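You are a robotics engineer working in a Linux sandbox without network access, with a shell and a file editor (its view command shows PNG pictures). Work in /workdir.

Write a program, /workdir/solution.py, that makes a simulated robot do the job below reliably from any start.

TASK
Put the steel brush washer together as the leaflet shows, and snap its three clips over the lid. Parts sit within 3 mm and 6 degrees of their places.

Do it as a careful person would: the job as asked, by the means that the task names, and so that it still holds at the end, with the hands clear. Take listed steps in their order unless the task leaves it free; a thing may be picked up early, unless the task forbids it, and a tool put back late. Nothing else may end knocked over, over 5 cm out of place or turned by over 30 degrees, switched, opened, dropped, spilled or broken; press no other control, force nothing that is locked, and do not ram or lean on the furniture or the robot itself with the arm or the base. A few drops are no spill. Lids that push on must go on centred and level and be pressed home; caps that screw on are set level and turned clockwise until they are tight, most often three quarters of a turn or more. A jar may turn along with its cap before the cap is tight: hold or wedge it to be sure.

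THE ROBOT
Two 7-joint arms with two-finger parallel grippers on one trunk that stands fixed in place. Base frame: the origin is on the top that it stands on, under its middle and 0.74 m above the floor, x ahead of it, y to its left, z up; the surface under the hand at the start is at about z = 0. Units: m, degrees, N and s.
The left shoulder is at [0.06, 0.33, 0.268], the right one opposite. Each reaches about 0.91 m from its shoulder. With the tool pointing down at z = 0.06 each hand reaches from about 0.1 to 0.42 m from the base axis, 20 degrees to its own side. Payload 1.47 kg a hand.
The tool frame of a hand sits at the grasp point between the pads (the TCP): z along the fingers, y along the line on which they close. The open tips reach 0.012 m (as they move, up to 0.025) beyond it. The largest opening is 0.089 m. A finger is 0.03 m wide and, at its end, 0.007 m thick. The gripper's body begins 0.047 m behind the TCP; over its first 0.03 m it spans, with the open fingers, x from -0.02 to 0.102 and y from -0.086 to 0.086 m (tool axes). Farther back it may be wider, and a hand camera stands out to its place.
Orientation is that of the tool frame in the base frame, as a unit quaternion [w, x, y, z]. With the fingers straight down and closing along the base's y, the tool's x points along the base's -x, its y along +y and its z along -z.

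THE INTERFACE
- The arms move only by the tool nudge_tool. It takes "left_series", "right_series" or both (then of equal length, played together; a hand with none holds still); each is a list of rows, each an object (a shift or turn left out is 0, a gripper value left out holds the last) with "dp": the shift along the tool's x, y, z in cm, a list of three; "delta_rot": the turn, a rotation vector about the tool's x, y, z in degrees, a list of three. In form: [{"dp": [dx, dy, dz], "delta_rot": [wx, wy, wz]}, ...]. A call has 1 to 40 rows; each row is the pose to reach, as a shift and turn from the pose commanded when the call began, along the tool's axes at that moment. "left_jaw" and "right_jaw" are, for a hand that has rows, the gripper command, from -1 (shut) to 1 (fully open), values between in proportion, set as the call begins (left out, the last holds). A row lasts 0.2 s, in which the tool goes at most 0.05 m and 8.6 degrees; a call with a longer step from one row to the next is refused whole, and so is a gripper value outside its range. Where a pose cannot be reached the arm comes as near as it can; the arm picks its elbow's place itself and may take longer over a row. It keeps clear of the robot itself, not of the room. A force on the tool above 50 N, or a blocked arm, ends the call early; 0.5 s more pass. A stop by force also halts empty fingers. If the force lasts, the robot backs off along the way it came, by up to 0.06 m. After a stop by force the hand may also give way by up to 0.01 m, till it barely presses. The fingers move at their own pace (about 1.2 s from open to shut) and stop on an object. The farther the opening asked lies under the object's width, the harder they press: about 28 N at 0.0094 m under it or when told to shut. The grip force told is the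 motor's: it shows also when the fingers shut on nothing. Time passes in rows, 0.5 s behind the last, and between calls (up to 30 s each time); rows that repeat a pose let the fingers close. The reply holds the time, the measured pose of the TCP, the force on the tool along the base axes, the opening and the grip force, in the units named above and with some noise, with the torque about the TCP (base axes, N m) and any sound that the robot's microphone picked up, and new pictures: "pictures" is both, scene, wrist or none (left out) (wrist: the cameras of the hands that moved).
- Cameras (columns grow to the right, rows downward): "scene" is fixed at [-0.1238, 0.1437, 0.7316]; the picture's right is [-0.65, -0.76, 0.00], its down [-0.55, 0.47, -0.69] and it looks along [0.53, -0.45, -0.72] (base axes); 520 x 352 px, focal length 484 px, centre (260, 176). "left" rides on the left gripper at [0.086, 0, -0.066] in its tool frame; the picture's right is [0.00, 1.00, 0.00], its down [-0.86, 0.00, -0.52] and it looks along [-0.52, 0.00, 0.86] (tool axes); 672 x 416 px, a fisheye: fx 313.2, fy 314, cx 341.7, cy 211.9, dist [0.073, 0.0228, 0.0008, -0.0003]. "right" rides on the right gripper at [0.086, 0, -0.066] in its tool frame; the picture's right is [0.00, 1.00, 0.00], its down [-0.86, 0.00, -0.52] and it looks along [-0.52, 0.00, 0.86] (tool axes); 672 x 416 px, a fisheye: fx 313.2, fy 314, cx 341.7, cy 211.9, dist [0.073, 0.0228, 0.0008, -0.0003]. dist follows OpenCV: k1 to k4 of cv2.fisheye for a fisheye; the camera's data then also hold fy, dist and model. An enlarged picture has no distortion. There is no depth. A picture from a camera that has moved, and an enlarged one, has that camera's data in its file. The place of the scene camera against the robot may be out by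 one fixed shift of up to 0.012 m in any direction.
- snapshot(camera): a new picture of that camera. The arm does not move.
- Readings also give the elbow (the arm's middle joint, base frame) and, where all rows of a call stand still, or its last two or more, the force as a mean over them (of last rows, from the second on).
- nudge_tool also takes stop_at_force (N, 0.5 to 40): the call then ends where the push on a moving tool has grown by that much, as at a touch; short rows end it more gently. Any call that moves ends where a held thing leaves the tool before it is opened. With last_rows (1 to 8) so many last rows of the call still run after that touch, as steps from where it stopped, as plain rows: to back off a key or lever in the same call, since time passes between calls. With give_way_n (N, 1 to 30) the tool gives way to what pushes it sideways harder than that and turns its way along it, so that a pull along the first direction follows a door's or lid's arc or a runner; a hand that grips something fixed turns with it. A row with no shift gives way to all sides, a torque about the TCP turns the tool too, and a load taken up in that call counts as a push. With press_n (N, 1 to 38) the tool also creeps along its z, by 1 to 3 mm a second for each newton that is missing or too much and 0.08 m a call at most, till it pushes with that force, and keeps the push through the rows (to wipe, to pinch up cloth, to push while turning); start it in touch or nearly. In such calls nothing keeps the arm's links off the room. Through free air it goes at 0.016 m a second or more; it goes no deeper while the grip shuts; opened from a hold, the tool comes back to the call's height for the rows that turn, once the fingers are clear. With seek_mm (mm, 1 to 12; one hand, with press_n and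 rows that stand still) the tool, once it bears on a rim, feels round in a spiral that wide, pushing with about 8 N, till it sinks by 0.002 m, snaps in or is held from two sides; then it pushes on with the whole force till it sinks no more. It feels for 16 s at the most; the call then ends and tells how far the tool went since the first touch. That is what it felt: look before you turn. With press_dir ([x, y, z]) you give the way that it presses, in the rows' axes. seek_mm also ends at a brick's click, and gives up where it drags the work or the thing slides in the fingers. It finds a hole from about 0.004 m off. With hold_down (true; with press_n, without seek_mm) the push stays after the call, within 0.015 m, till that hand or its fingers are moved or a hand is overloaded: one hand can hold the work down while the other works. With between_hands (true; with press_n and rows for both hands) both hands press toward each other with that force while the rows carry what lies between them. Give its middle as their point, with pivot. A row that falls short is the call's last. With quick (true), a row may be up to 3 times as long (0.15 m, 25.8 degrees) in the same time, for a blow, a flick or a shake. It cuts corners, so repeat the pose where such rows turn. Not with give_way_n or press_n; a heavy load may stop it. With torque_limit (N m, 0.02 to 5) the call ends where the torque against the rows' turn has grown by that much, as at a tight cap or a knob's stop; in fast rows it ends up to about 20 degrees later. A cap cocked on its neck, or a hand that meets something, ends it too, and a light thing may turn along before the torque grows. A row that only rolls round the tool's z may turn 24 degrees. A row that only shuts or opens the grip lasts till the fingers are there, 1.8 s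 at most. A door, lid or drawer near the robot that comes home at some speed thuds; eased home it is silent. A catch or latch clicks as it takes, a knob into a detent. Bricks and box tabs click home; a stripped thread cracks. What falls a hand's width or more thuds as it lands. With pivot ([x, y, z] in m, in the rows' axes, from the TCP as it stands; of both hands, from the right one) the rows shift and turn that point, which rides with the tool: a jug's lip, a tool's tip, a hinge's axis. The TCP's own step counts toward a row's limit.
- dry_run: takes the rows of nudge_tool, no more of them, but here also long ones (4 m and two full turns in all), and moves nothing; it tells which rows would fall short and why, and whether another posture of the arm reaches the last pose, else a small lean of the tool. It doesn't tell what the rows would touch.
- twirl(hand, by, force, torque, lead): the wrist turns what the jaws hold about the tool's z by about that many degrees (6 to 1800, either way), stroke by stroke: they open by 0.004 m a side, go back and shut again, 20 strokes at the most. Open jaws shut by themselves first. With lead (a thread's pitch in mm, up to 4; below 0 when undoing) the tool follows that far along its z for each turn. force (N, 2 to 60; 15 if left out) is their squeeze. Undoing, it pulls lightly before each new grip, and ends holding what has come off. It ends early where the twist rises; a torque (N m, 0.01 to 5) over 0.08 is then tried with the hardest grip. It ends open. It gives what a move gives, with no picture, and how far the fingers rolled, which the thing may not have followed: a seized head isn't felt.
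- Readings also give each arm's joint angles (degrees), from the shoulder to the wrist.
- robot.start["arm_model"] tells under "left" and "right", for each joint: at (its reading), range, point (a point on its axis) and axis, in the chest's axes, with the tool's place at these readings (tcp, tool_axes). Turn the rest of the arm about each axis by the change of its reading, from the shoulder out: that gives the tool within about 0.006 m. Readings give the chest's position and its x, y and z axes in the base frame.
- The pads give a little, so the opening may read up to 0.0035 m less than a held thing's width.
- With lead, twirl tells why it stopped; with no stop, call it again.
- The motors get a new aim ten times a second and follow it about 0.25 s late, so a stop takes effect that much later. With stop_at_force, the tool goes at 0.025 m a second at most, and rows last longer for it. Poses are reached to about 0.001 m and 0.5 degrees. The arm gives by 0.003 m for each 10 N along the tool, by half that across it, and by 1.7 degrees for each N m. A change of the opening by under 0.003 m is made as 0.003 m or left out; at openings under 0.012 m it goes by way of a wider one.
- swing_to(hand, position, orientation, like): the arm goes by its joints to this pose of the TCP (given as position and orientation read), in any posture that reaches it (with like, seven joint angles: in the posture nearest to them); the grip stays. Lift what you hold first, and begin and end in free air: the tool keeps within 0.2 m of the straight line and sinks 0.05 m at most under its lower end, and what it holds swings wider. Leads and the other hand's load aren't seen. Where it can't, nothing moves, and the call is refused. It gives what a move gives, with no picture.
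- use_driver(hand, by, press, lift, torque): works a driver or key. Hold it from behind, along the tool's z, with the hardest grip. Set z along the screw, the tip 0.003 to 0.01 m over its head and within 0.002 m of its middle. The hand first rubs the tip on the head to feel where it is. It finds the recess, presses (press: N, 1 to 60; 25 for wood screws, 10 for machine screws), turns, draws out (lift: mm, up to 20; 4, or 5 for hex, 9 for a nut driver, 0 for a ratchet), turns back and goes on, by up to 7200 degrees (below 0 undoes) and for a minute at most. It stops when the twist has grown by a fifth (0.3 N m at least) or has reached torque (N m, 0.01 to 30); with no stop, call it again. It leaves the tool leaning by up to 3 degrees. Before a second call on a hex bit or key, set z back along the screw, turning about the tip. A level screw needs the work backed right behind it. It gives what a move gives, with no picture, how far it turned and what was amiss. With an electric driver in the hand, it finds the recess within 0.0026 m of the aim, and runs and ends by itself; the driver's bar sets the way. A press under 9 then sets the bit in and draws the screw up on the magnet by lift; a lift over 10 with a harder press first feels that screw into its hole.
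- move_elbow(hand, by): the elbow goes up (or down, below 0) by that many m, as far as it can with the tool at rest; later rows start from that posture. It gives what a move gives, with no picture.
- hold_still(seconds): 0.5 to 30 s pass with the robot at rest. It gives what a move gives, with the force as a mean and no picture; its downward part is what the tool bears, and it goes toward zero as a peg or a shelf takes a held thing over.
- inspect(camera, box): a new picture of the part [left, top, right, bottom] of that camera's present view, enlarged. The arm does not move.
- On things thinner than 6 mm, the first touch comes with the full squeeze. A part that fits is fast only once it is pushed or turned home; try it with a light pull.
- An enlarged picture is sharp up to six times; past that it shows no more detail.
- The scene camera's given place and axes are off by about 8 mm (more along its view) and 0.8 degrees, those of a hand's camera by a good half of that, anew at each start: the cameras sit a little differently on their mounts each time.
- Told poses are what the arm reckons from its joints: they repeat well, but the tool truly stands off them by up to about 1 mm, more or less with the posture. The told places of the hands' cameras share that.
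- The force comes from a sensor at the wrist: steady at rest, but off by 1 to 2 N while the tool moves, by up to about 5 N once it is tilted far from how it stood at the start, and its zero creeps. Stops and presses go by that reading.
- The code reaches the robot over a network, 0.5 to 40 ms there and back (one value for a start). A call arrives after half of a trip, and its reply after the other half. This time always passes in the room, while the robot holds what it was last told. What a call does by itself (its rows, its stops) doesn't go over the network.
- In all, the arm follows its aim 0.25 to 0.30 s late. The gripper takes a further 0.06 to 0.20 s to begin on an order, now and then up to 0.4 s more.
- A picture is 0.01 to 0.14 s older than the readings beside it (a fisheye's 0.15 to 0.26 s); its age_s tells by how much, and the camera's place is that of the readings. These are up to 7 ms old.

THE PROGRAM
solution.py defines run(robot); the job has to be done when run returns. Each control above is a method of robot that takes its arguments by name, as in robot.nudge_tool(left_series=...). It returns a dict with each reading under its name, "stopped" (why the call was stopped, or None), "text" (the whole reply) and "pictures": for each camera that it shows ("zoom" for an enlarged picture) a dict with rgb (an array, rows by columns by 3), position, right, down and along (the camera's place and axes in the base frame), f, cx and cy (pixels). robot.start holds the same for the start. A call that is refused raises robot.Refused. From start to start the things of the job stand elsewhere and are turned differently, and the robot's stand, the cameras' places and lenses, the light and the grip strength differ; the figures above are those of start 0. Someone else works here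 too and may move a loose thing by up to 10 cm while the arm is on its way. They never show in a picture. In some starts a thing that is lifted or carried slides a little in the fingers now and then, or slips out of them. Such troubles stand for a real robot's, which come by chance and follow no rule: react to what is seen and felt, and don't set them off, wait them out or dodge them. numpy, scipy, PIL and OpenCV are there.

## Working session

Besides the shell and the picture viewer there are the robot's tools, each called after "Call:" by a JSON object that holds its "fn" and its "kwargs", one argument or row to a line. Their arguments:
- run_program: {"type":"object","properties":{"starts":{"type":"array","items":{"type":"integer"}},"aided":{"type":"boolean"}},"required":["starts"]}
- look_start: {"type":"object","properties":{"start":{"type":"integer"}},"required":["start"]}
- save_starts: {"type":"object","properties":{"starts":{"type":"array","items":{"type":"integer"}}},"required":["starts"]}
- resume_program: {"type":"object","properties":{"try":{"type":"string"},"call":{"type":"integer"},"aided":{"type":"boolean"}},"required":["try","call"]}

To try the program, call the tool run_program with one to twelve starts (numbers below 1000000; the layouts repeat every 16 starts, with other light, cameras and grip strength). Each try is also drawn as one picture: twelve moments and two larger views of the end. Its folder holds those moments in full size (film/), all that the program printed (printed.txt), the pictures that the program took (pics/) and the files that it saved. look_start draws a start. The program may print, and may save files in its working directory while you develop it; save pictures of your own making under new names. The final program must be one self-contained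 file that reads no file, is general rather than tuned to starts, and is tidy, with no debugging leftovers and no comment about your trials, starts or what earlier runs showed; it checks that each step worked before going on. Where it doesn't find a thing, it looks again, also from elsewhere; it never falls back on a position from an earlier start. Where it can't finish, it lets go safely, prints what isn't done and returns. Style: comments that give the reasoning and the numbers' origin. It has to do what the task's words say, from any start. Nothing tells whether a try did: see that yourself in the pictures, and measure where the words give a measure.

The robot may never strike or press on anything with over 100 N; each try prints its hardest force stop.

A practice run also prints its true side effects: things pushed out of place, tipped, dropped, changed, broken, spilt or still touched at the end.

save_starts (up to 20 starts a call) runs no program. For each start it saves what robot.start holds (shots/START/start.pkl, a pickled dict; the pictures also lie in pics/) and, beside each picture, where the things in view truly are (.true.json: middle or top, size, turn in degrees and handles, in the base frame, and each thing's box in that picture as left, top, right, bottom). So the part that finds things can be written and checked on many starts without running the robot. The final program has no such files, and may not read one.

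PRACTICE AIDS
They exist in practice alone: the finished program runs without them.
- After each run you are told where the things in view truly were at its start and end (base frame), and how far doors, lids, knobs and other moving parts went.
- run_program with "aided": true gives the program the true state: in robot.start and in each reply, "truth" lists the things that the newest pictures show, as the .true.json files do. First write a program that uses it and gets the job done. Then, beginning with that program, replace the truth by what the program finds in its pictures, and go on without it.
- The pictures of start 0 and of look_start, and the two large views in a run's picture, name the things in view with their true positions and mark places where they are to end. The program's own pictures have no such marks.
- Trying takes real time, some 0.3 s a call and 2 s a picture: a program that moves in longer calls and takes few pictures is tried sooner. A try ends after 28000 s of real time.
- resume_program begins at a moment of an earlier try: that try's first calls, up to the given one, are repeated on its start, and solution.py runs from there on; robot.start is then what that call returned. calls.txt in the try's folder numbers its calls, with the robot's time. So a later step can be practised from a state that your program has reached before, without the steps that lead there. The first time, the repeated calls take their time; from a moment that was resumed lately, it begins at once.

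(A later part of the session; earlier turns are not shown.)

View /workdir/pics/m_scene0.png

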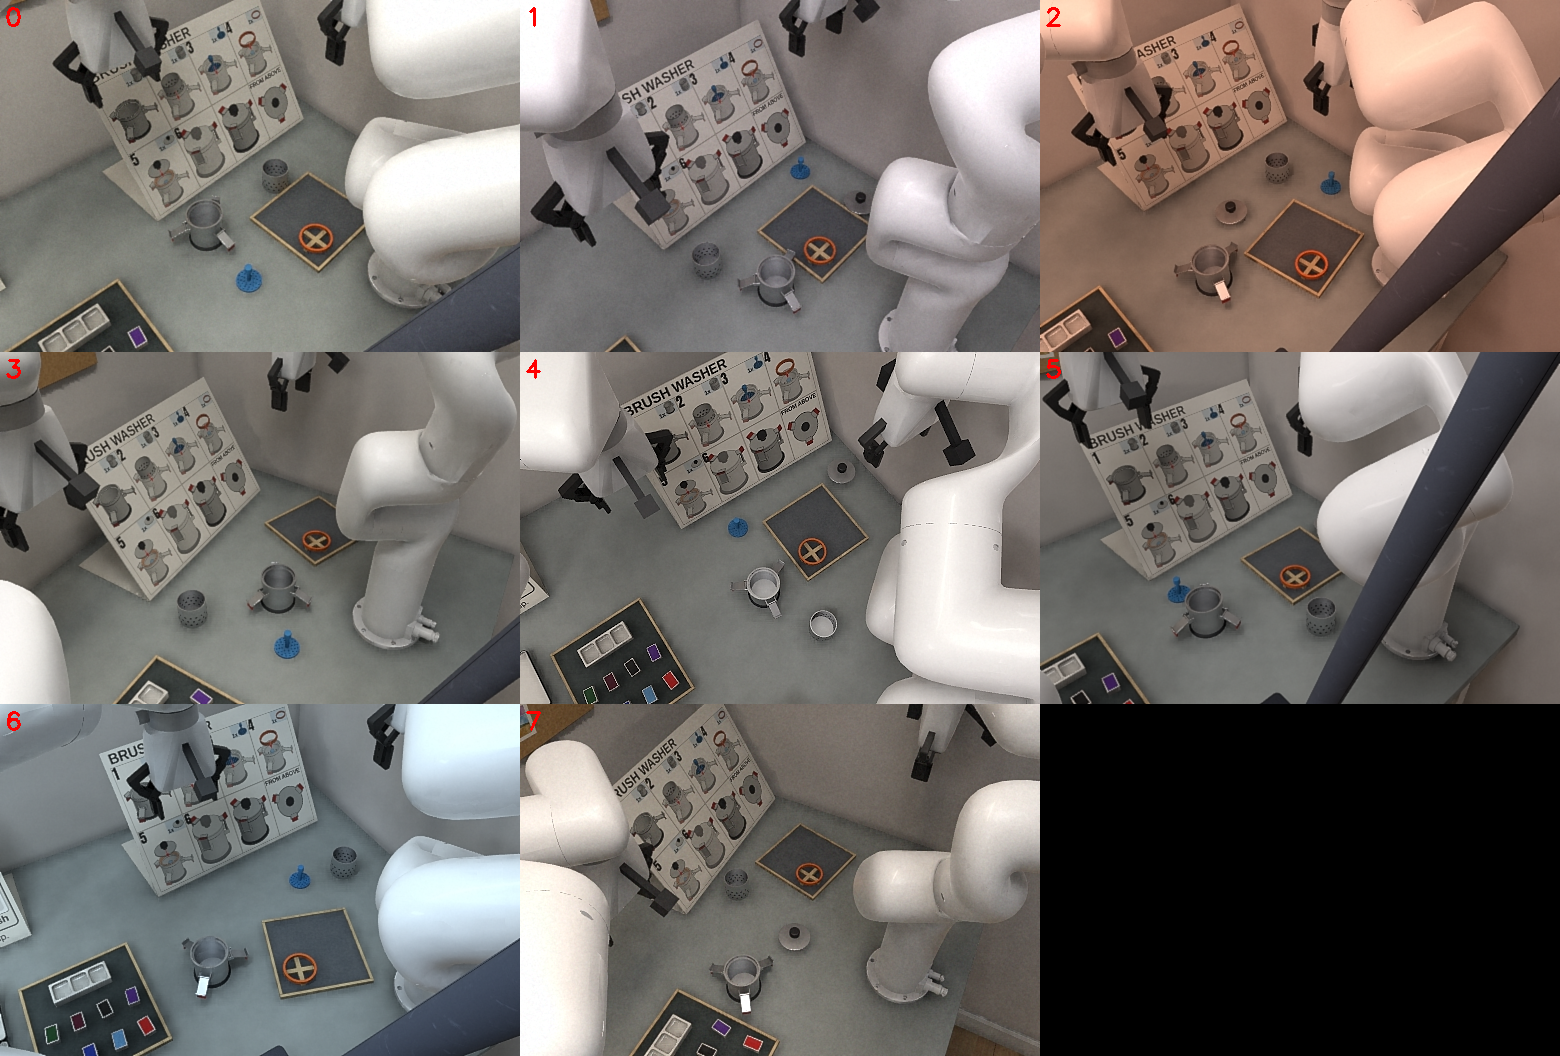

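View /workdir/pics/m_scene1.png

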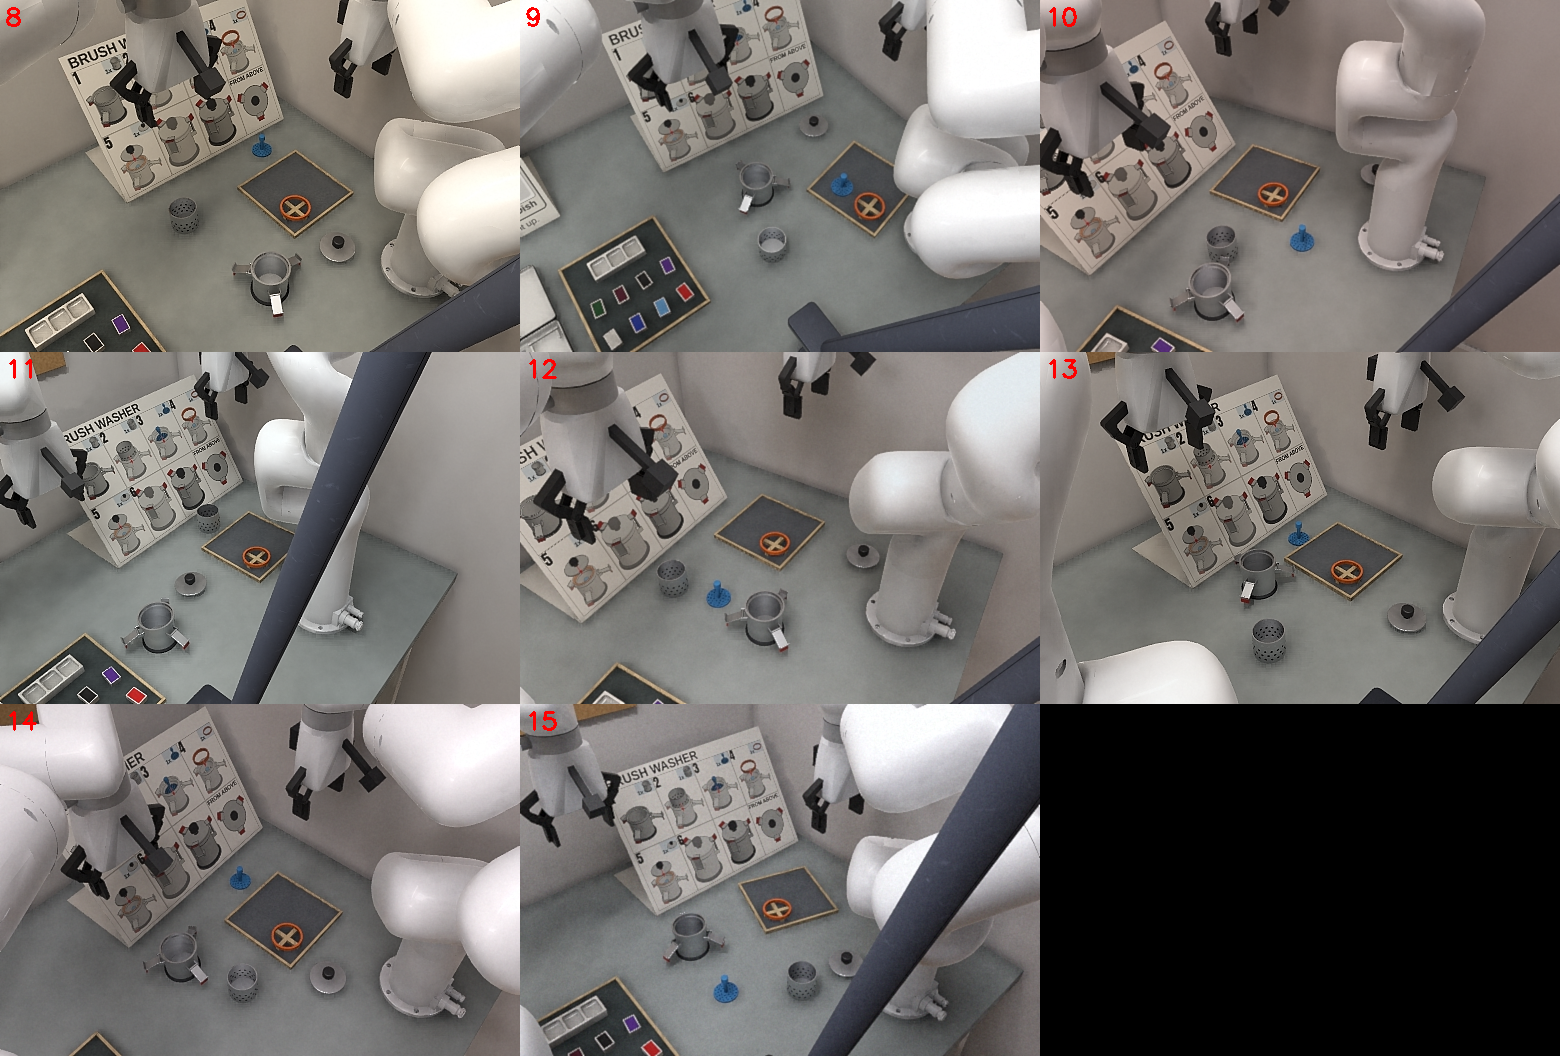

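View /workdir/pics/m_right0.png

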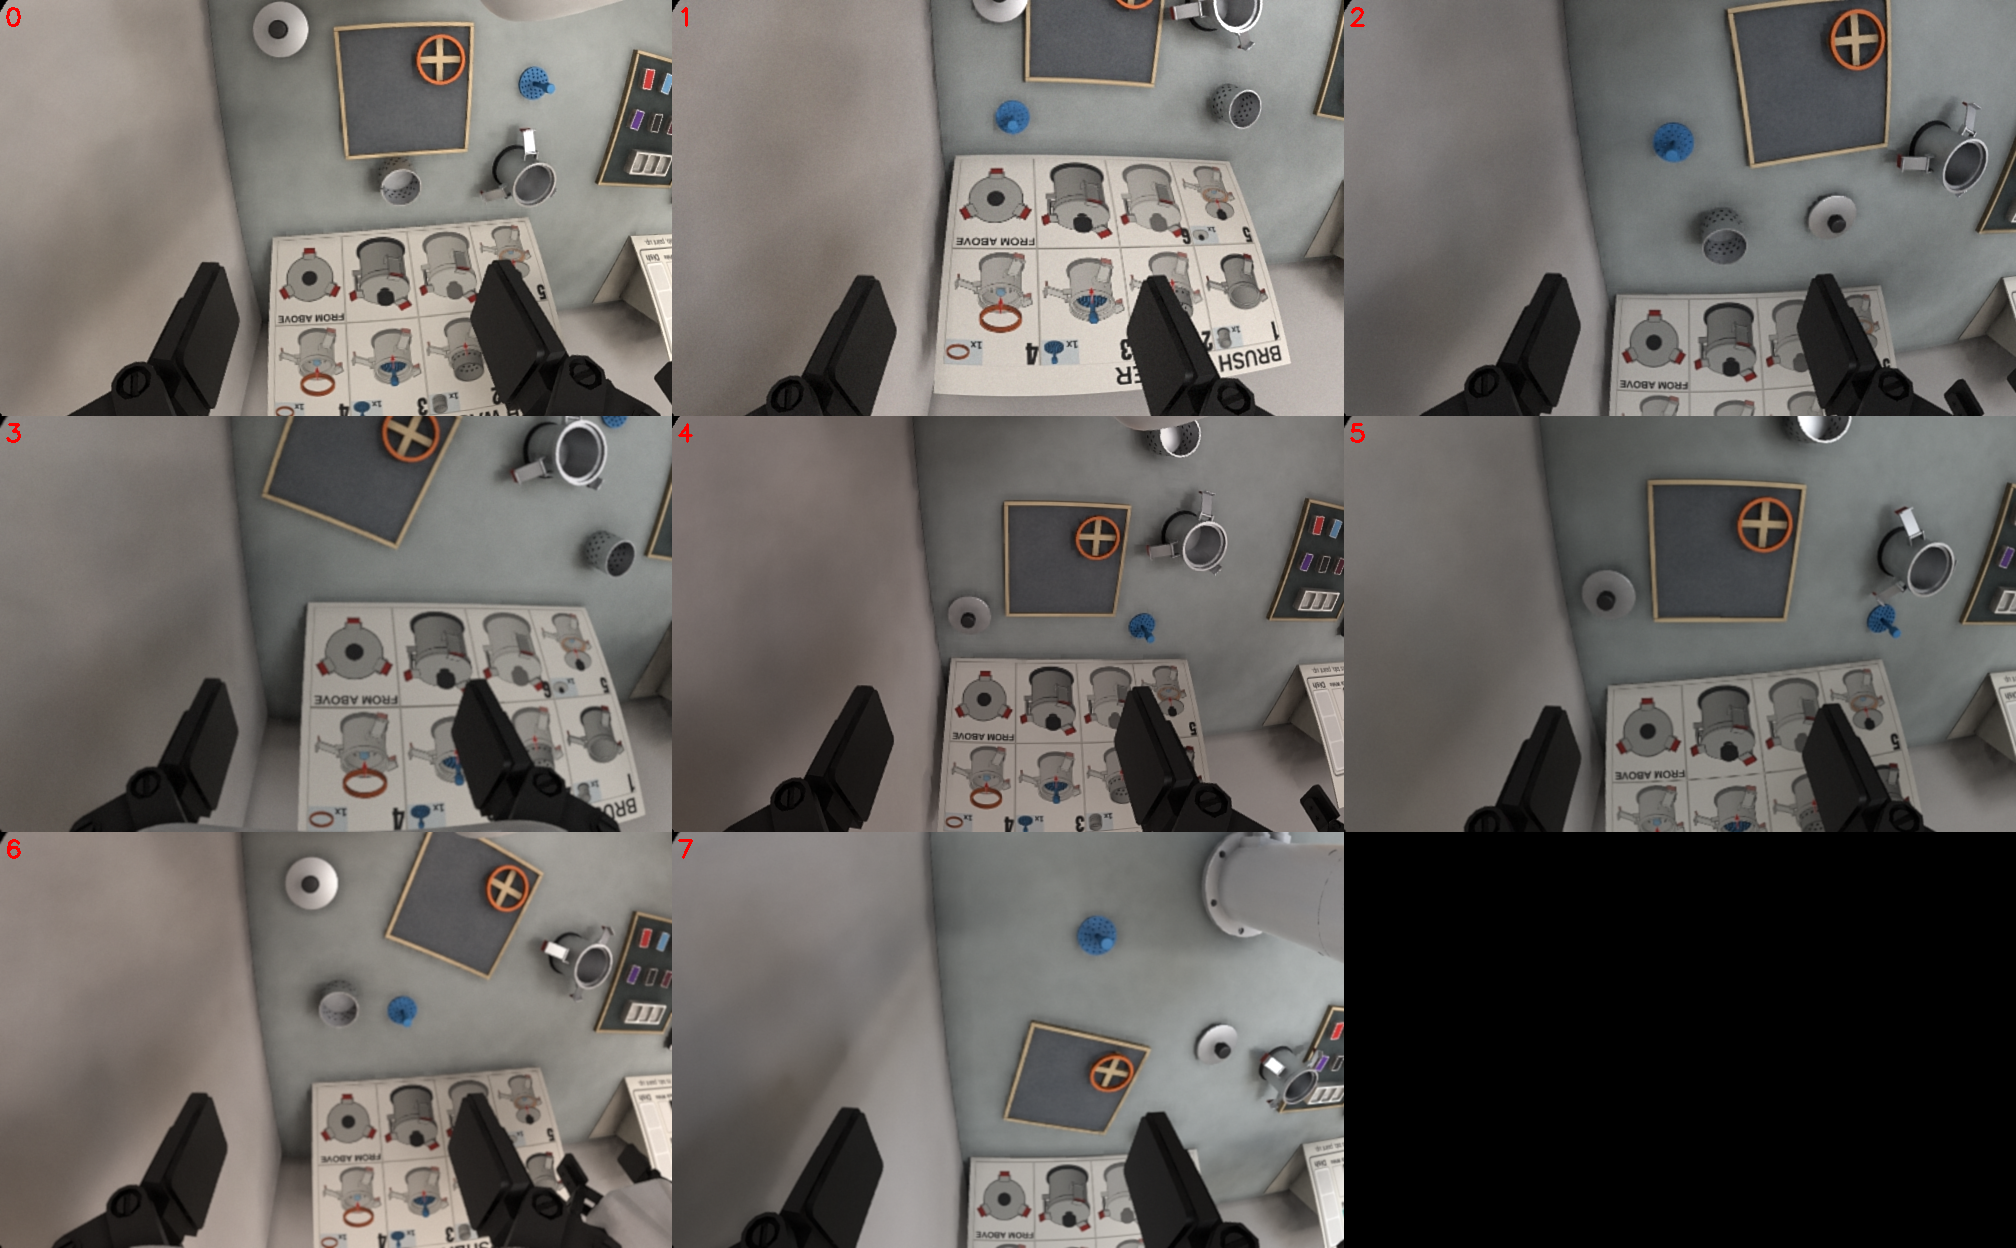

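```bash
cd /workdir; cat > lib0.py <<'E'
import numpy as np, cv2, json, pickle
from scipy.spatial.transform import Rotation as Rot
def quat2R(q): return Rot.from_quat([q[1],q[2],q[3],q[0]]).as_matrix()
def R2quat(R):
    q=Rot.from_matrix(R).as_quat(); return [float(q[3]),float(q[0]),float(q[1]),float(q[2])]
DOWN=np.diag([-1.,1,-1])
def Rz(d): return Rot.from_euler('z',d,degrees=True).as_matrix()
def Ry(d): return Rot.from_euler('y',d,degrees=True).as_matrix()
def Rx(d): return Rot.from_euler('x',d,degrees=True).as_matrix()
class Arm:
    def __init__(s,robot,side):
        s.r=robot;s.side=side;s.last=robot.start
        s.p=np.array(robot.start[side+'_position']);s.R=quat2R(robot.start[side+'_orientation'])
    def rows(s,path,step=0.04,astep=8):
        rows=[];p0,R0=s.p,s.R
        for p,R in path:
            p=np.array(p,float)
            rv=Rot.from_matrix(R0.T@R).as_rotvec()
            n=max(1,int(np.ceil(max(np.linalg.norm(p-p0)/step,np.degrees(np.linalg.norm(rv))/astep))))
            for i in range(1,n+1):
                rows.append((p0+(p-p0)*i/n,R0@Rot.from_rotvec(rv*i/n).as_matrix()))
            p0,R0=p,R
        return rows
    def fmt(s,rows):
        return [{'dp':(s.R.T@(p-s.p)*100).tolist(),'delta_rot':Rot.from_matrix(s.R.T@R).as_rotvec(degrees=True).tolist()} for p,R in rows]
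    def go(s,p=None,R=None,jaw=None,step=0.04,hold=0,path=None,**kw):
        if path is None: path=[(s.p if p is None else p,s.R if R is None else R)]
        rows=s.rows(path,step); rows+= [rows[-1]]*hold
        while rows:
            ch,rows=rows[:40],rows[40:]
            a={s.side+'_series':s.fmt(ch)}
            if jaw is not None: a[s.side+'_jaw']=jaw
            o=s.r.nudge_tool(**a,**kw); s.last=o
            if o['stopped'] or kw.get('press_n') or kw.get('give_way_n'):
                s.p=np.array(o[s.side+'_position']);s.R=quat2R(o[s.side+'_orientation']); print('STOP',o['stopped']); break
            s.p,s.R=ch[-1]
        return o
    def show(s,tag=''):
        o=s.last;k=s.side
        print(tag,o['clock'],o[k+'_position'],'cmd',s.p.round(4),o[k+'_orientation'],'F',o[k+'_contact_force'],'M',o[k+'_moment'],'w',o[k+'_grip_width'],o[k+'_gripper_force'],o[k+'_joint angles'],o[k+'_elbow'])
def truth(o):
    t=o['truth']
    return {x['name']:x for x in (t['things'] if isinstance(t,dict) else t)}
E
cat > mk.sh <<'E'
#!/bin/bash
cat lib0.py "$1" > solution.py
E
chmod +x mk.sh
cat > e1.py <<'E'
def run(robot):
    print(robot.start.keys()); print(robot.start['truth'])
    L=Arm(robot,'left');Rr=Arm(robot,'right')
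    o=L.go([0.33,0.2,0.33]);L.show(); print(o['text'])
    Rr.go([0.33,-0.275,0.33],DOWN);Rr.show()
    o=Rr.go([0.35,-0.275,0.2],Ry(-30)@DOWN,pictures='both');Rr.show()
    robot.inspect(camera='right',box=[136,0,336,200])
    robot.inspect(camera='right',box=[336,0,536,200])
    robot.inspect(camera='right',box=[136,120,336,320])
    o=robot.inspect(camera='right',box=[336,120,536,320])
    print({k:(v if k!='rgb' else v.shape) for k,v in o['pictures']['zoom'].items()}); print(o['text'])
    o=Rr.go([0.353,-0.122,0.16],DOWN,pictures='both');Rr.show()
    o=Rr.go([0.353,-0.122,0.10],DOWN,pictures='both');Rr.show()
    o=Rr.go([0.40,-0.122,0.12],DOWN,pictures='both');Rr.show()
    o=Rr.go([0.30,-0.122,0.12],Ry(-30)@DOWN,pictures='both');Rr.show()
E
./mk.sh e1.py
```

```text
(no output)
```

Call:
{"fn": "run_program", "kwargs": {
  "starts": [0],
  "aided": true
}}

```text
start 0: the program ran to its end; ended at 12 s after 11 calls; force stops 0; side effects: none; picture: runs/002_start0/film.png
truly, at the start (base frame, m): steel brush washer middle [0.353, -0.122, 0.033], turned 157.0 degrees; sieve basket middle [0.366, -0.306, 0.025], turned -175.0 degrees; blue scrubber middle [0.228, -0.121, 0.023], turned -69.0 degrees; orange sealing ring middle [0.208, -0.263, 0.018], turned -85.0 degrees; brush washer lid middle [0.175, -0.454, 0.015], turned 150.0 degrees; first toggle clip middle [0.374, -0.074, 0.033], turned to 115.0 degrees (shut 0.0, open 115.0); third toggle clip middle [0.385, -0.169, 0.033], turned to 115.0 degrees (shut 0.0, open 115.0); brush washer leaflet middle [0.553, -0.275, 0.133], turned -85.0 degrees; second toggle clip middle [0.298, -0.132, 0.033], turned to 115.0 degrees (shut 0.0, open 115.0); draining tray middle [0.252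, -0.299, 0.007], turned -85.0 degrees; violet watercolour pan middle [0.257, 0.077, 0.012], turned -96.0 degrees; three well mixing dish middle [0.327, 0.147, 0.014], turned -90.0 degrees; black watercolour pan middle [0.257, 0.125, 0.012], turned -87.0 degrees; scarlet watercolour pan middle [0.193, 0.076, 0.012], turned -85.0 degrees; large pan tray middle [0.265, 0.147, 0.005], turned -90.0 degrees; maroon watercolour pan middle [0.257, 0.171, 0.012], turned -92.0 degrees
truly, at the end (base frame, m): steel brush washer middle [0.353, -0.122, 0.033], turned 157.0 degrees; sieve basket middle [0.366, -0.306, 0.025], turned -175.0 degrees; blue scrubber middle [0.228, -0.121, 0.023], turned -69.0 degrees; orange sealing ring middle [0.208, -0.263, 0.018], turned -85.0 degrees; brush washer lid middle [0.175, -0.454, 0.015], turned 150.0 degrees; second toggle clip middle [0.298, -0.132, 0.033], turned to 115.0 degrees (shut 0.0, open 115.0); first toggle clip middle [0.374, -0.074, 0.033], turned to 115.0 degrees (shut 0.0, open 115.0); third toggle clip middle [0.385, -0.169, 0.033], turned to 115.0 degrees (shut 0.0, open 115.0); draining tray middle [0.252, -0.299, 0.007], turned -85.0 degrees; violet watercolour pan middle [0.257, 0.077, 0.012], turned -96.0 degrees; scarlet watercolour pan middle [0.193, 0.076, 0.012], turned -85.0 degrees; brush washer leaflet middle [0.553, -0.275, 0.133], turned -85.0 degrees; black watercolour pan middle [0.257, 0.125, 0.012], turned -87.0 degrees; three well mixing dish middle [0.327, 0.147, 0.014], turned -90.0 degrees; sky watercolour pan middle [0.193, 0.122, 0.012], turned -96.0 degrees; large pan tray middle [0.265, 0.147, 0.005], turned -90.0 degrees
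truly, parts that move: first toggle clip turns from 0 (shut) to 115 (open) degrees: 115 at the start, 115 to 115 on the way, 115 at the end; third toggle clip turns from 0 (shut) to 115 (open) degrees: 115 at the start, 115 to 115 on the way, 115 at the end; second toggle clip turns from 0 (shut) to 115 (open) degrees: 115 at the start, 115 to 115 on the way, 115 at the end
 [0.0, 0.0, 1.0, 0.0] F [0.2, -0.5, -0.2] M [0.07, 0.02, 0.0] w 0.0888 0.1 [32.2, -35.0, -4.6, 131.3, -2.7, 83.7, -151.3] [-0.0439, 0.4, 0.5379]
clock: 3.0
left_position: [0.3305, 0.1993, 0.3304]
left_orientation: [0.0, 0.0, 1.0, 0.0]
left_contact_force: [0.2, -0.5, -0.2]
left_moment: [0.07, 0.02, 0.0]
left_grip_width: 0.0888
left_gripper_force: 0.1
left_joint angles: [32.2, -35.0, -4.6, 131.3, -2.7, 83.7, -151.3]
left_elbow: [-0.0439, 0.4, 0.5379]
right_position: [0.2679, -0.3772, 0.3402]
right_orientation: [0.0, 0.0, 1.0, 0.0]
right_contact_force: [0.1, -0.1, 0.0]
right_moment: [0.02, 0.01, 0.0]
right_grip_width: 0.0888
right_gripper_force: 0.1
right_joint angles: [-60.2, -60.7, 23.4, 137.4, 20.7, 100.5, 135.7]
right_elbow: [-0.0371, -0.118, 0.4531]
left joints allow a turn about the tool's z of: [110.0, -360.0]
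chest position: [-0.0001, 0.0001, 0.268]
chest axes: [[1.0, 0.0, 0.0], [0.0, 1.0, 0.0], [0.0, 0.0, 1.0]]
 4.5 [0.3299, -0.2746, 0.33] cmd [ 0.33  -0.275  0.33 ] [0.0, 0.0, 1.0, 0.0] F [-0.1, -0.2, 0.2] M [0.03, -0.01, 0.0] w 0.0888 0.2 [-58.2, -61.1, 38.1, 131.4, 33.4, 101.4, 150.0] [-0.037, -0.112, 0.4458]
 6.3 [0.3497, -0.275, 0.1996] cmd [ 0.35  -0.275  0.2  ] [0.259, -0.001, 0.966, 0.0] F [-0.2, -0.3, 0.0] M [0.02, -0.03, 0.0] w 0.0888 0.0 [-19.2, -74.0, 41.3, 173.8, 50.1, 50.0, 160.4] [-0.184, -0.2081, 0.3869]
{'position': array([ 0.2424, -0.2751,  0.214 ]), 'right': array([-1.9e-03,  1.0e+00,  2.0e-04]), 'down': array([4.816e-01, 7.000e-04, 8.764e-01]), 'along': array([ 0.8764,  0.0018, -0.4816]), 'f': 920.5, 'cx': 17.1, 'cy': 307.3, 'age_s': 0.207, 'rgb': (672, 672, 3)}
2.94 times; it has an f, cx and cy of its own
 8.1 [0.3532, -0.1217, 0.1608] cmd [ 0.353 -0.122  0.16 ] [0.001, 0.002, 1.0, 0.0] F [0.0, -0.3, 0.1] M [0.04, -0.01, 0.0] w 0.0888 0.1 [-43.8, -54.3, 69.1, 141.0, 52.0, 74.1, 174.1] [-0.0698, -0.1381, 0.4541]
 9.1 [0.3529, -0.122, 0.1005] cmd [ 0.353 -0.122  0.1  ] [0.001, 0.002, 1.0, 0.0] F [0.4, -0.1, 0.0] M [0.02, 0.05, 0.01] w 0.0888 0.1 [-47.0, -52.5, 79.8, 144.8, 59.2, 65.3, 171.8] [-0.0569, -0.1289, 0.454]
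 10.4 [0.4003, -0.1223, 0.12] cmd [ 0.4   -0.122  0.12 ] [0.0, 0.001, 1.0, 0.0] F [-0.1, -0.8, 0.4] M [0.13, -0.02, 0.0] w 0.0888 0.0 [-58.0, -50.3, 82.3, 136.3, 55.9, 67.1, 170.2] [-0.0131, -0.1152, 0.4611]
 11.9 [0.3247, -0.1223, 0.1204] cmd [ 0.3   -0.122  0.12 ] [0.195, -0.001, 0.981, 0.0] F [-0.1, -0.1, 0.0] M [0.01, -0.01, 0.0] w 0.0888 0.1 [-23.6, -86.4, 77.6, 160.2, 79.0, 68.3, 175.2] [-0.187, -0.1659, 0.2969]
```

```bash
cd /workdir; ls -R runs/002_start0; cat runs/002_start0/calls.txt; head -c 600 runs/002_start0/printed.txt
```

```text
runs/002_start0:
calls.txt
film
film.png
pics
printed.txt
solution.py

runs/002_start0/film:
00_0s.png
01_6s.png
02_6s.png
03_8s.png
04_8s.png
05_9s.png
06_9s.png
07_10s.png
08_10s.png
09_12s.png
10_12s.png
11_12s.png

runs/002_start0/pics:
000_left.json
000_left.png
000_right.json
000_right.png
000_scene.json
000_scene.png
003_right.json
003_right.png
003_scene.json
003_scene.png
004_zoom.json
004_zoom.png
005_zoom.json
005_zoom.png
006_zoom.json
006_zoom.png
007_zoom.json
007_zoom.png
008_right.json
008_right.png
008_scene.json
008_scene.png
009_right.json
009_right.png
009_scene.json
009_scene.png
010_right.json
010_right.png
010_scene.json
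010_scene.png
011_right.json
011_right.png
011_scene.json
011_scene.png
1 3.0 s nudge_tool
2 4.5 s nudge_tool
3 6.3 s nudge_tool
4 6.4 s inspect
5 6.4 s inspect
6 6.5 s inspect
7 6.6 s inspect
8 8.1 s nudge_tool
9 9.1 s nudge_tool
10 10.4 s nudge_tool
11 11.9 s nudge_tool
dict_keys(['stopped', 'text', 'clock', 'left_position', 'left_orientation', 'left_contact_force', 'left_moment', 'left_grip_width', 'left_gripper_force', 'left_joint angles', 'left_elbow', 'right_position', 'right_orientation', 'right_contact_force', 'right_moment', 'right_grip_width', 'right_gripper_force', 'right_joint angles', 'right_elbow', 'chest position', 'chest axes', 'truth', 'pictures', 'arm_model'])
[{'name': 'steel brush washer', 'centre': [0.353, -0.122, 0.033], 'size': [0.08, 0.074, 0.066], 'yaw': 157.0, 'tilt': 0, 'foot_top_z': [0.0, 0.066]}, {'name': 'sieve basket', 'centre': [
```

View /workdir/runs/002_start0/film.png

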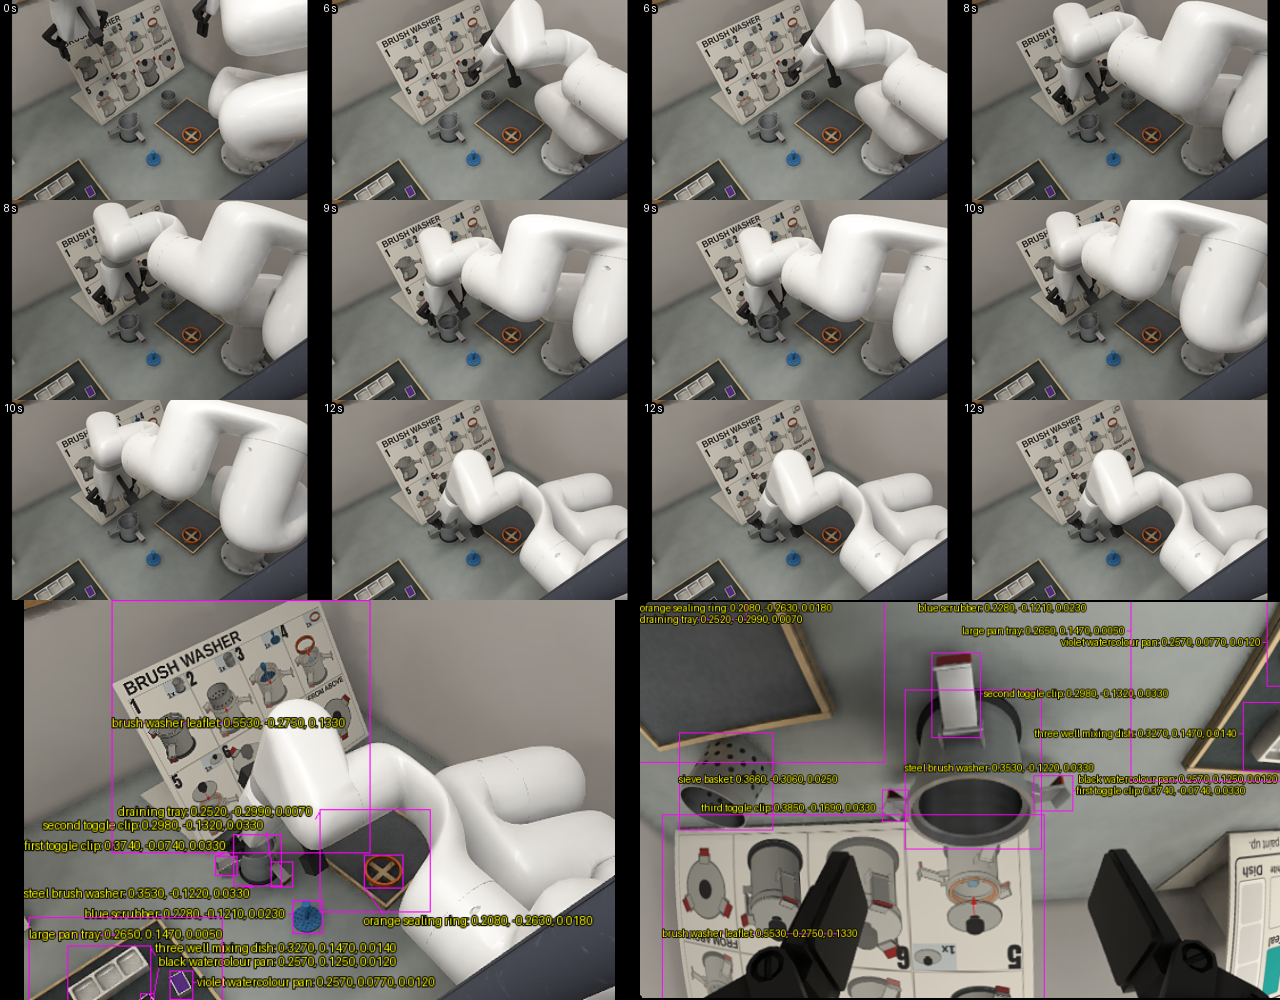

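```bash
cd /workdir; python3 -c "
import cv2,numpy as np
P='runs/002_start0/pics/'
a=[cv2.imread(P+f'00{i}_zoom.png') for i in (4,5,6,7)]
print([x.shape for x in a])
m=np.vstack([np.hstack(a[:2]),np.hstack(a[2:])])[::-1,::-1]
cv2.imwrite('pics/leaf.png',m)
a=[cv2.imread(P+f'0{i:02d}_right.png') for i in (3,8,9,10)]
cv2.imwrite('pics/a.png',np.vstack([np.hstack(a[:2]),np.hstack(a[2:])]))
"
```

```text
[(672, 672, 3), (672, 672, 3), (672, 672, 3), (672, 672, 3)]
```

View /workdir/pics/leaf.png

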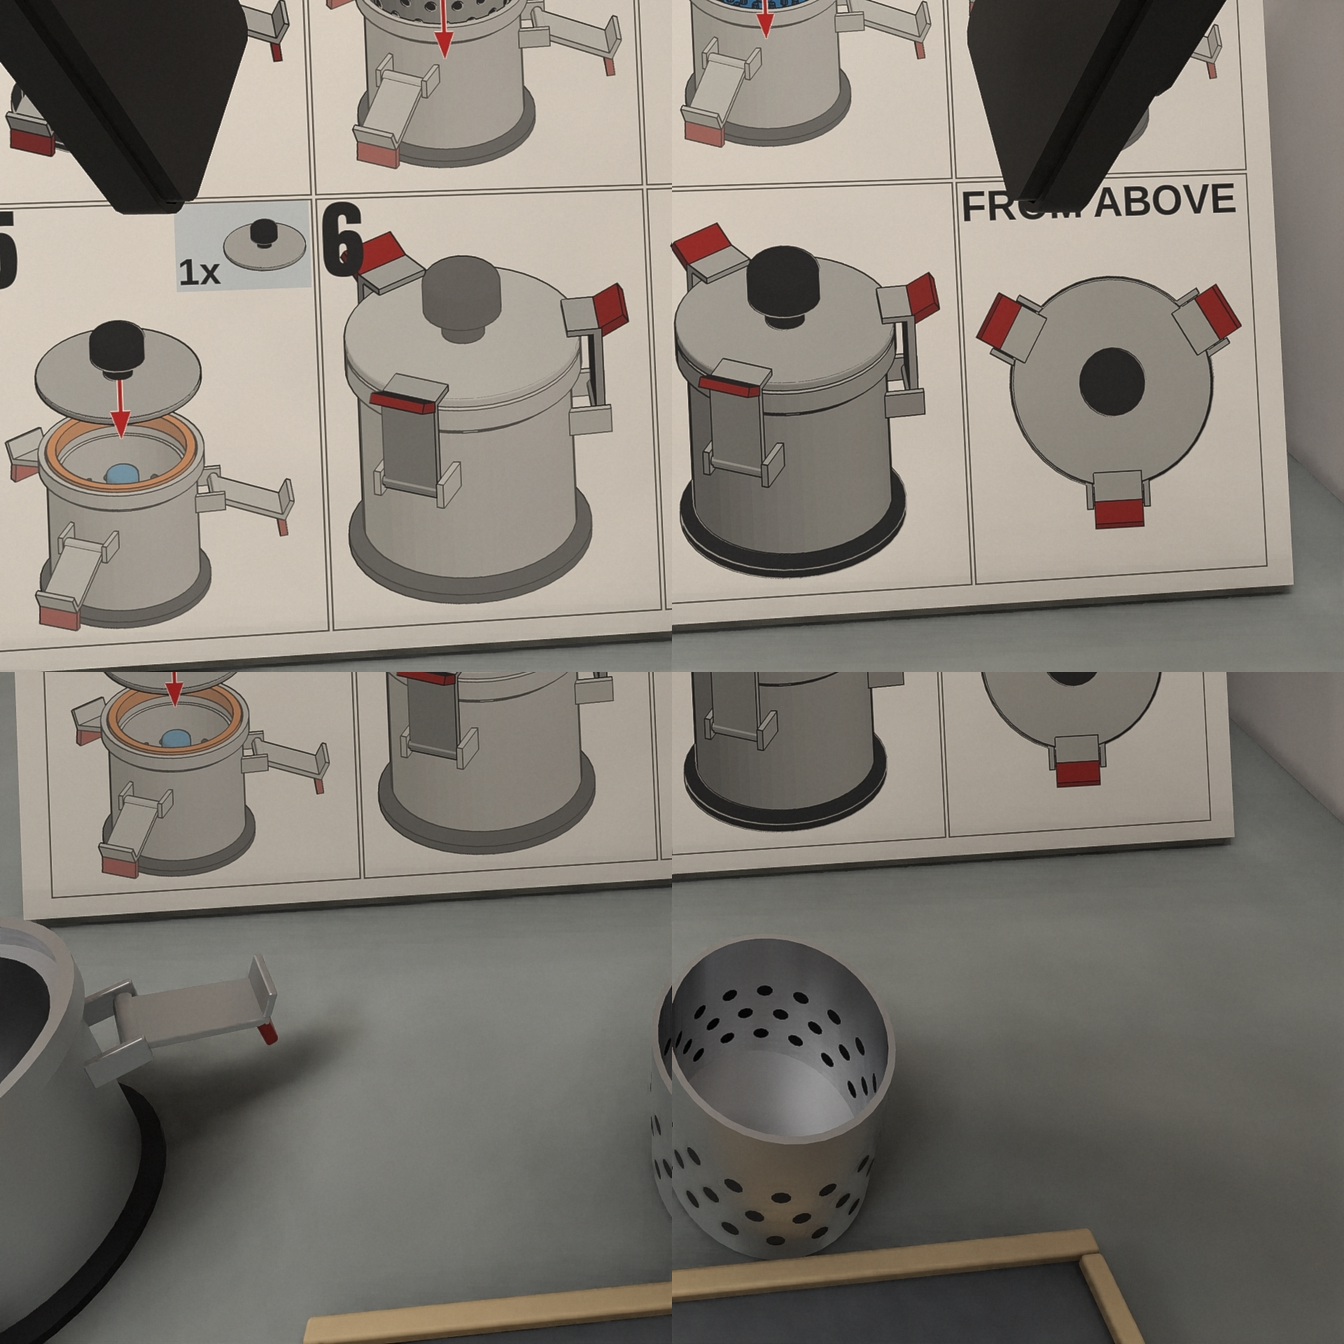

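View /workdir/pics/a.png

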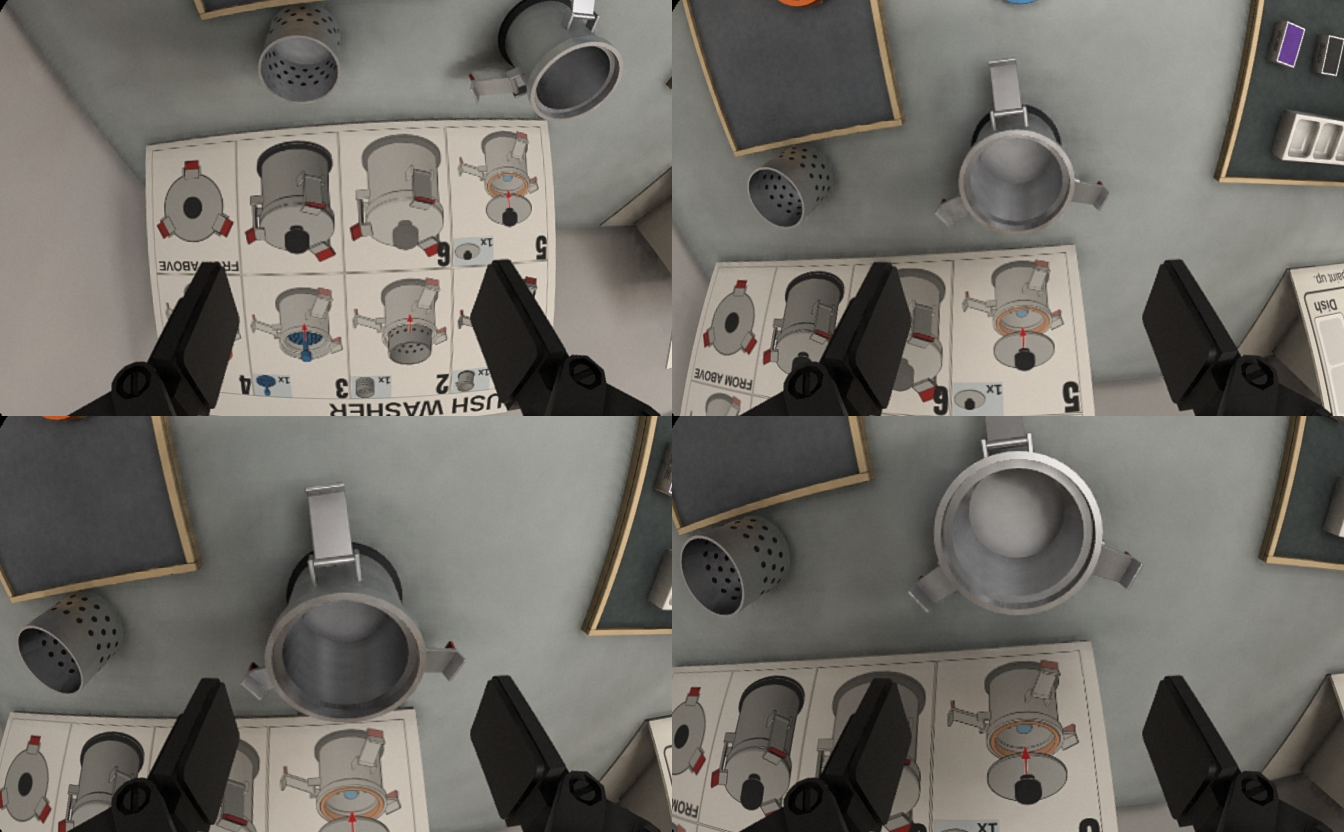

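```bash
cd /workdir; cat >> lib0.py <<'E'
CAM_T=np.array([0.086,0,-0.066])
def project(c,P):
    d=np.atleast_2d(P)-np.array(c['position'])
    x,y,z=d@np.array(c['right']),d@np.array(c['down']),d@np.array(c['along'])
    if 'dist' in c:
        r=np.hypot(x,y)+1e-12;t=np.arctan2(r,z);k=c['dist']
        s=t*(1+k[0]*t**2+k[1]*t**4+k[2]*t**6+k[3]*t**8)/r
        return np.stack([c['cx']+c['f']*x*s,c['cy']+c['fy']*y*s],-1)
    return np.stack([c['cx']+c['f']*x/z,c['cy']+c.get('fy',c['f'])*y/z],-1)
def camnow(robot,o,side):
    s=robot.start;c=dict(s['pictures'][side]) if side in s.get('pictures',{}) else None
    if c is None:
        c=dict(robot.snapshot(camera=side)['pictures'][side]); return c
    R0=quat2R(s[side+'_orientation']);R1=quat2R(o[side+'_orientation']);D=R1@R0.T
    c['position']=np.array(o[side+'_position'])+D@(c['position']-np.array(s[side+'_position']))
    for k in('right','down','along'):c[k]=D@c[k]
    return c
def zoom(robot,o,side,P,rad):
    c=camnow(robot,o,side);P=np.array(P)
    uv=project(c,P)[0];h=c['f']*rad/np.linalg.norm(P-c['position'])
    b=[max(0,int(uv[0]-h)),max(0,int(uv[1]-h)),min(672,int(uv[0]+h)),min(416,int(uv[1]+h))]
    try: return robot.inspect(camera=side,box=b)
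    except robot.Refused as e: print('zoom refused',b,e)
E
cat > e2.py <<'E'
def run(robot):
    L=Arm(robot,'left');Rr=Arm(robot,'right')
    o=L.go([0.33,0.2,0.33])
    Rr.go([0.35,-0.275,0.2],DOWN)
    o=Rr.go([0.33,-0.275,0.28],Ry(-30)@DOWN);Rr.show()
    robot.inspect(camera='right',box=[136,60,536,330])
    pot=np.array([0.353,-0.122,0.033])
    o=Rr.go([0.42,-0.122,0.16],DOWN);Rr.show()
    zoom(robot,o,'right',pot+[0,0,.02],0.075)
    zoom(robot,o,'right',pot+[0,0,.033],0.04)
    o=Rr.go([0.353,-0.122,0.10],DOWN);Rr.show()
    zoom(robot,o,'right',pot+[0,0,.01],0.075)
    zoom(robot,o,'right',pot+[0,0,.033],0.04)
    o=Rr.go([0.42,-0.306,0.12],DOWN);Rr.show()
    zoom(robot,o,'right',[0.366,-0.306,0.04],0.04)
    o=Rr.go([0.36,-0.306,0.08],DOWN);Rr.show()
    zoom(robot,o,'right',[0.366,-0.306,0.025],0.045)
    zoom(robot,o,'right',[0.208,-0.263,0.018],0.045)
    o=Rr.go([0.30,-0.263,0.08],DOWN);Rr.show()
    zoom(robot,o,'right',[0.208,-0.263,0.018],0.04)
    o=Rr.go([0.30,-0.263,0.15],DOWN);Rr.show()
    o=Rr.go([0.26,-0.42,0.15],DOWN);Rr.show()
    o=Rr.go([0.26,-0.42,0.08],DOWN);Rr.show()
    zoom(robot,o,'right',[0.175,-0.454,0.015],0.045)
    o=Rr.go([0.26,-0.40,0.3],DOWN);Rr.show()
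    # left arm side views
    R=Rz(-90)@Ry(-35)@DOWN
    o=L.go([0.30,0.05,0.2],R);L.show()
    o=L.go([0.298,-0.03,0.075],R,pictures='both');L.show()
    zoom(robot,o,'left',[0.298,-0.132,0.033],0.03)
    zoom(robot,o,'left',pot,0.075)
    o=L.go([0.228,-0.05,0.07],R,pictures='both');L.show()
    zoom(robot,o,'left',[0.228,-0.121,0.023],0.035)
    zoom(robot,o,'left',[0.208,-0.263,0.018],0.045)
    zoom(robot,o,'left',[0.175,-0.454,0.015],0.05)
    o=L.go([0.30,0.0,0.2],R);L.show()
    R=Rz(-90)@Ry(-59)@DOWN
    o=L.go([0.30,-0.05,0.26],R);L.show()
    for yaw in (0,90):
      for j in (1,-0.2,-1):
        o=Rr.go([0.30,-0.25,0.2],Rz(-yaw)@DOWN,jaw=j,hold=8);Rr.show()
        zoom(robot,o,'left',[0.30,-0.25,0.22],0.07)
      robot.snapshot(camera='left')
E
./mk.sh e2.py
```

```text
(no output)
```

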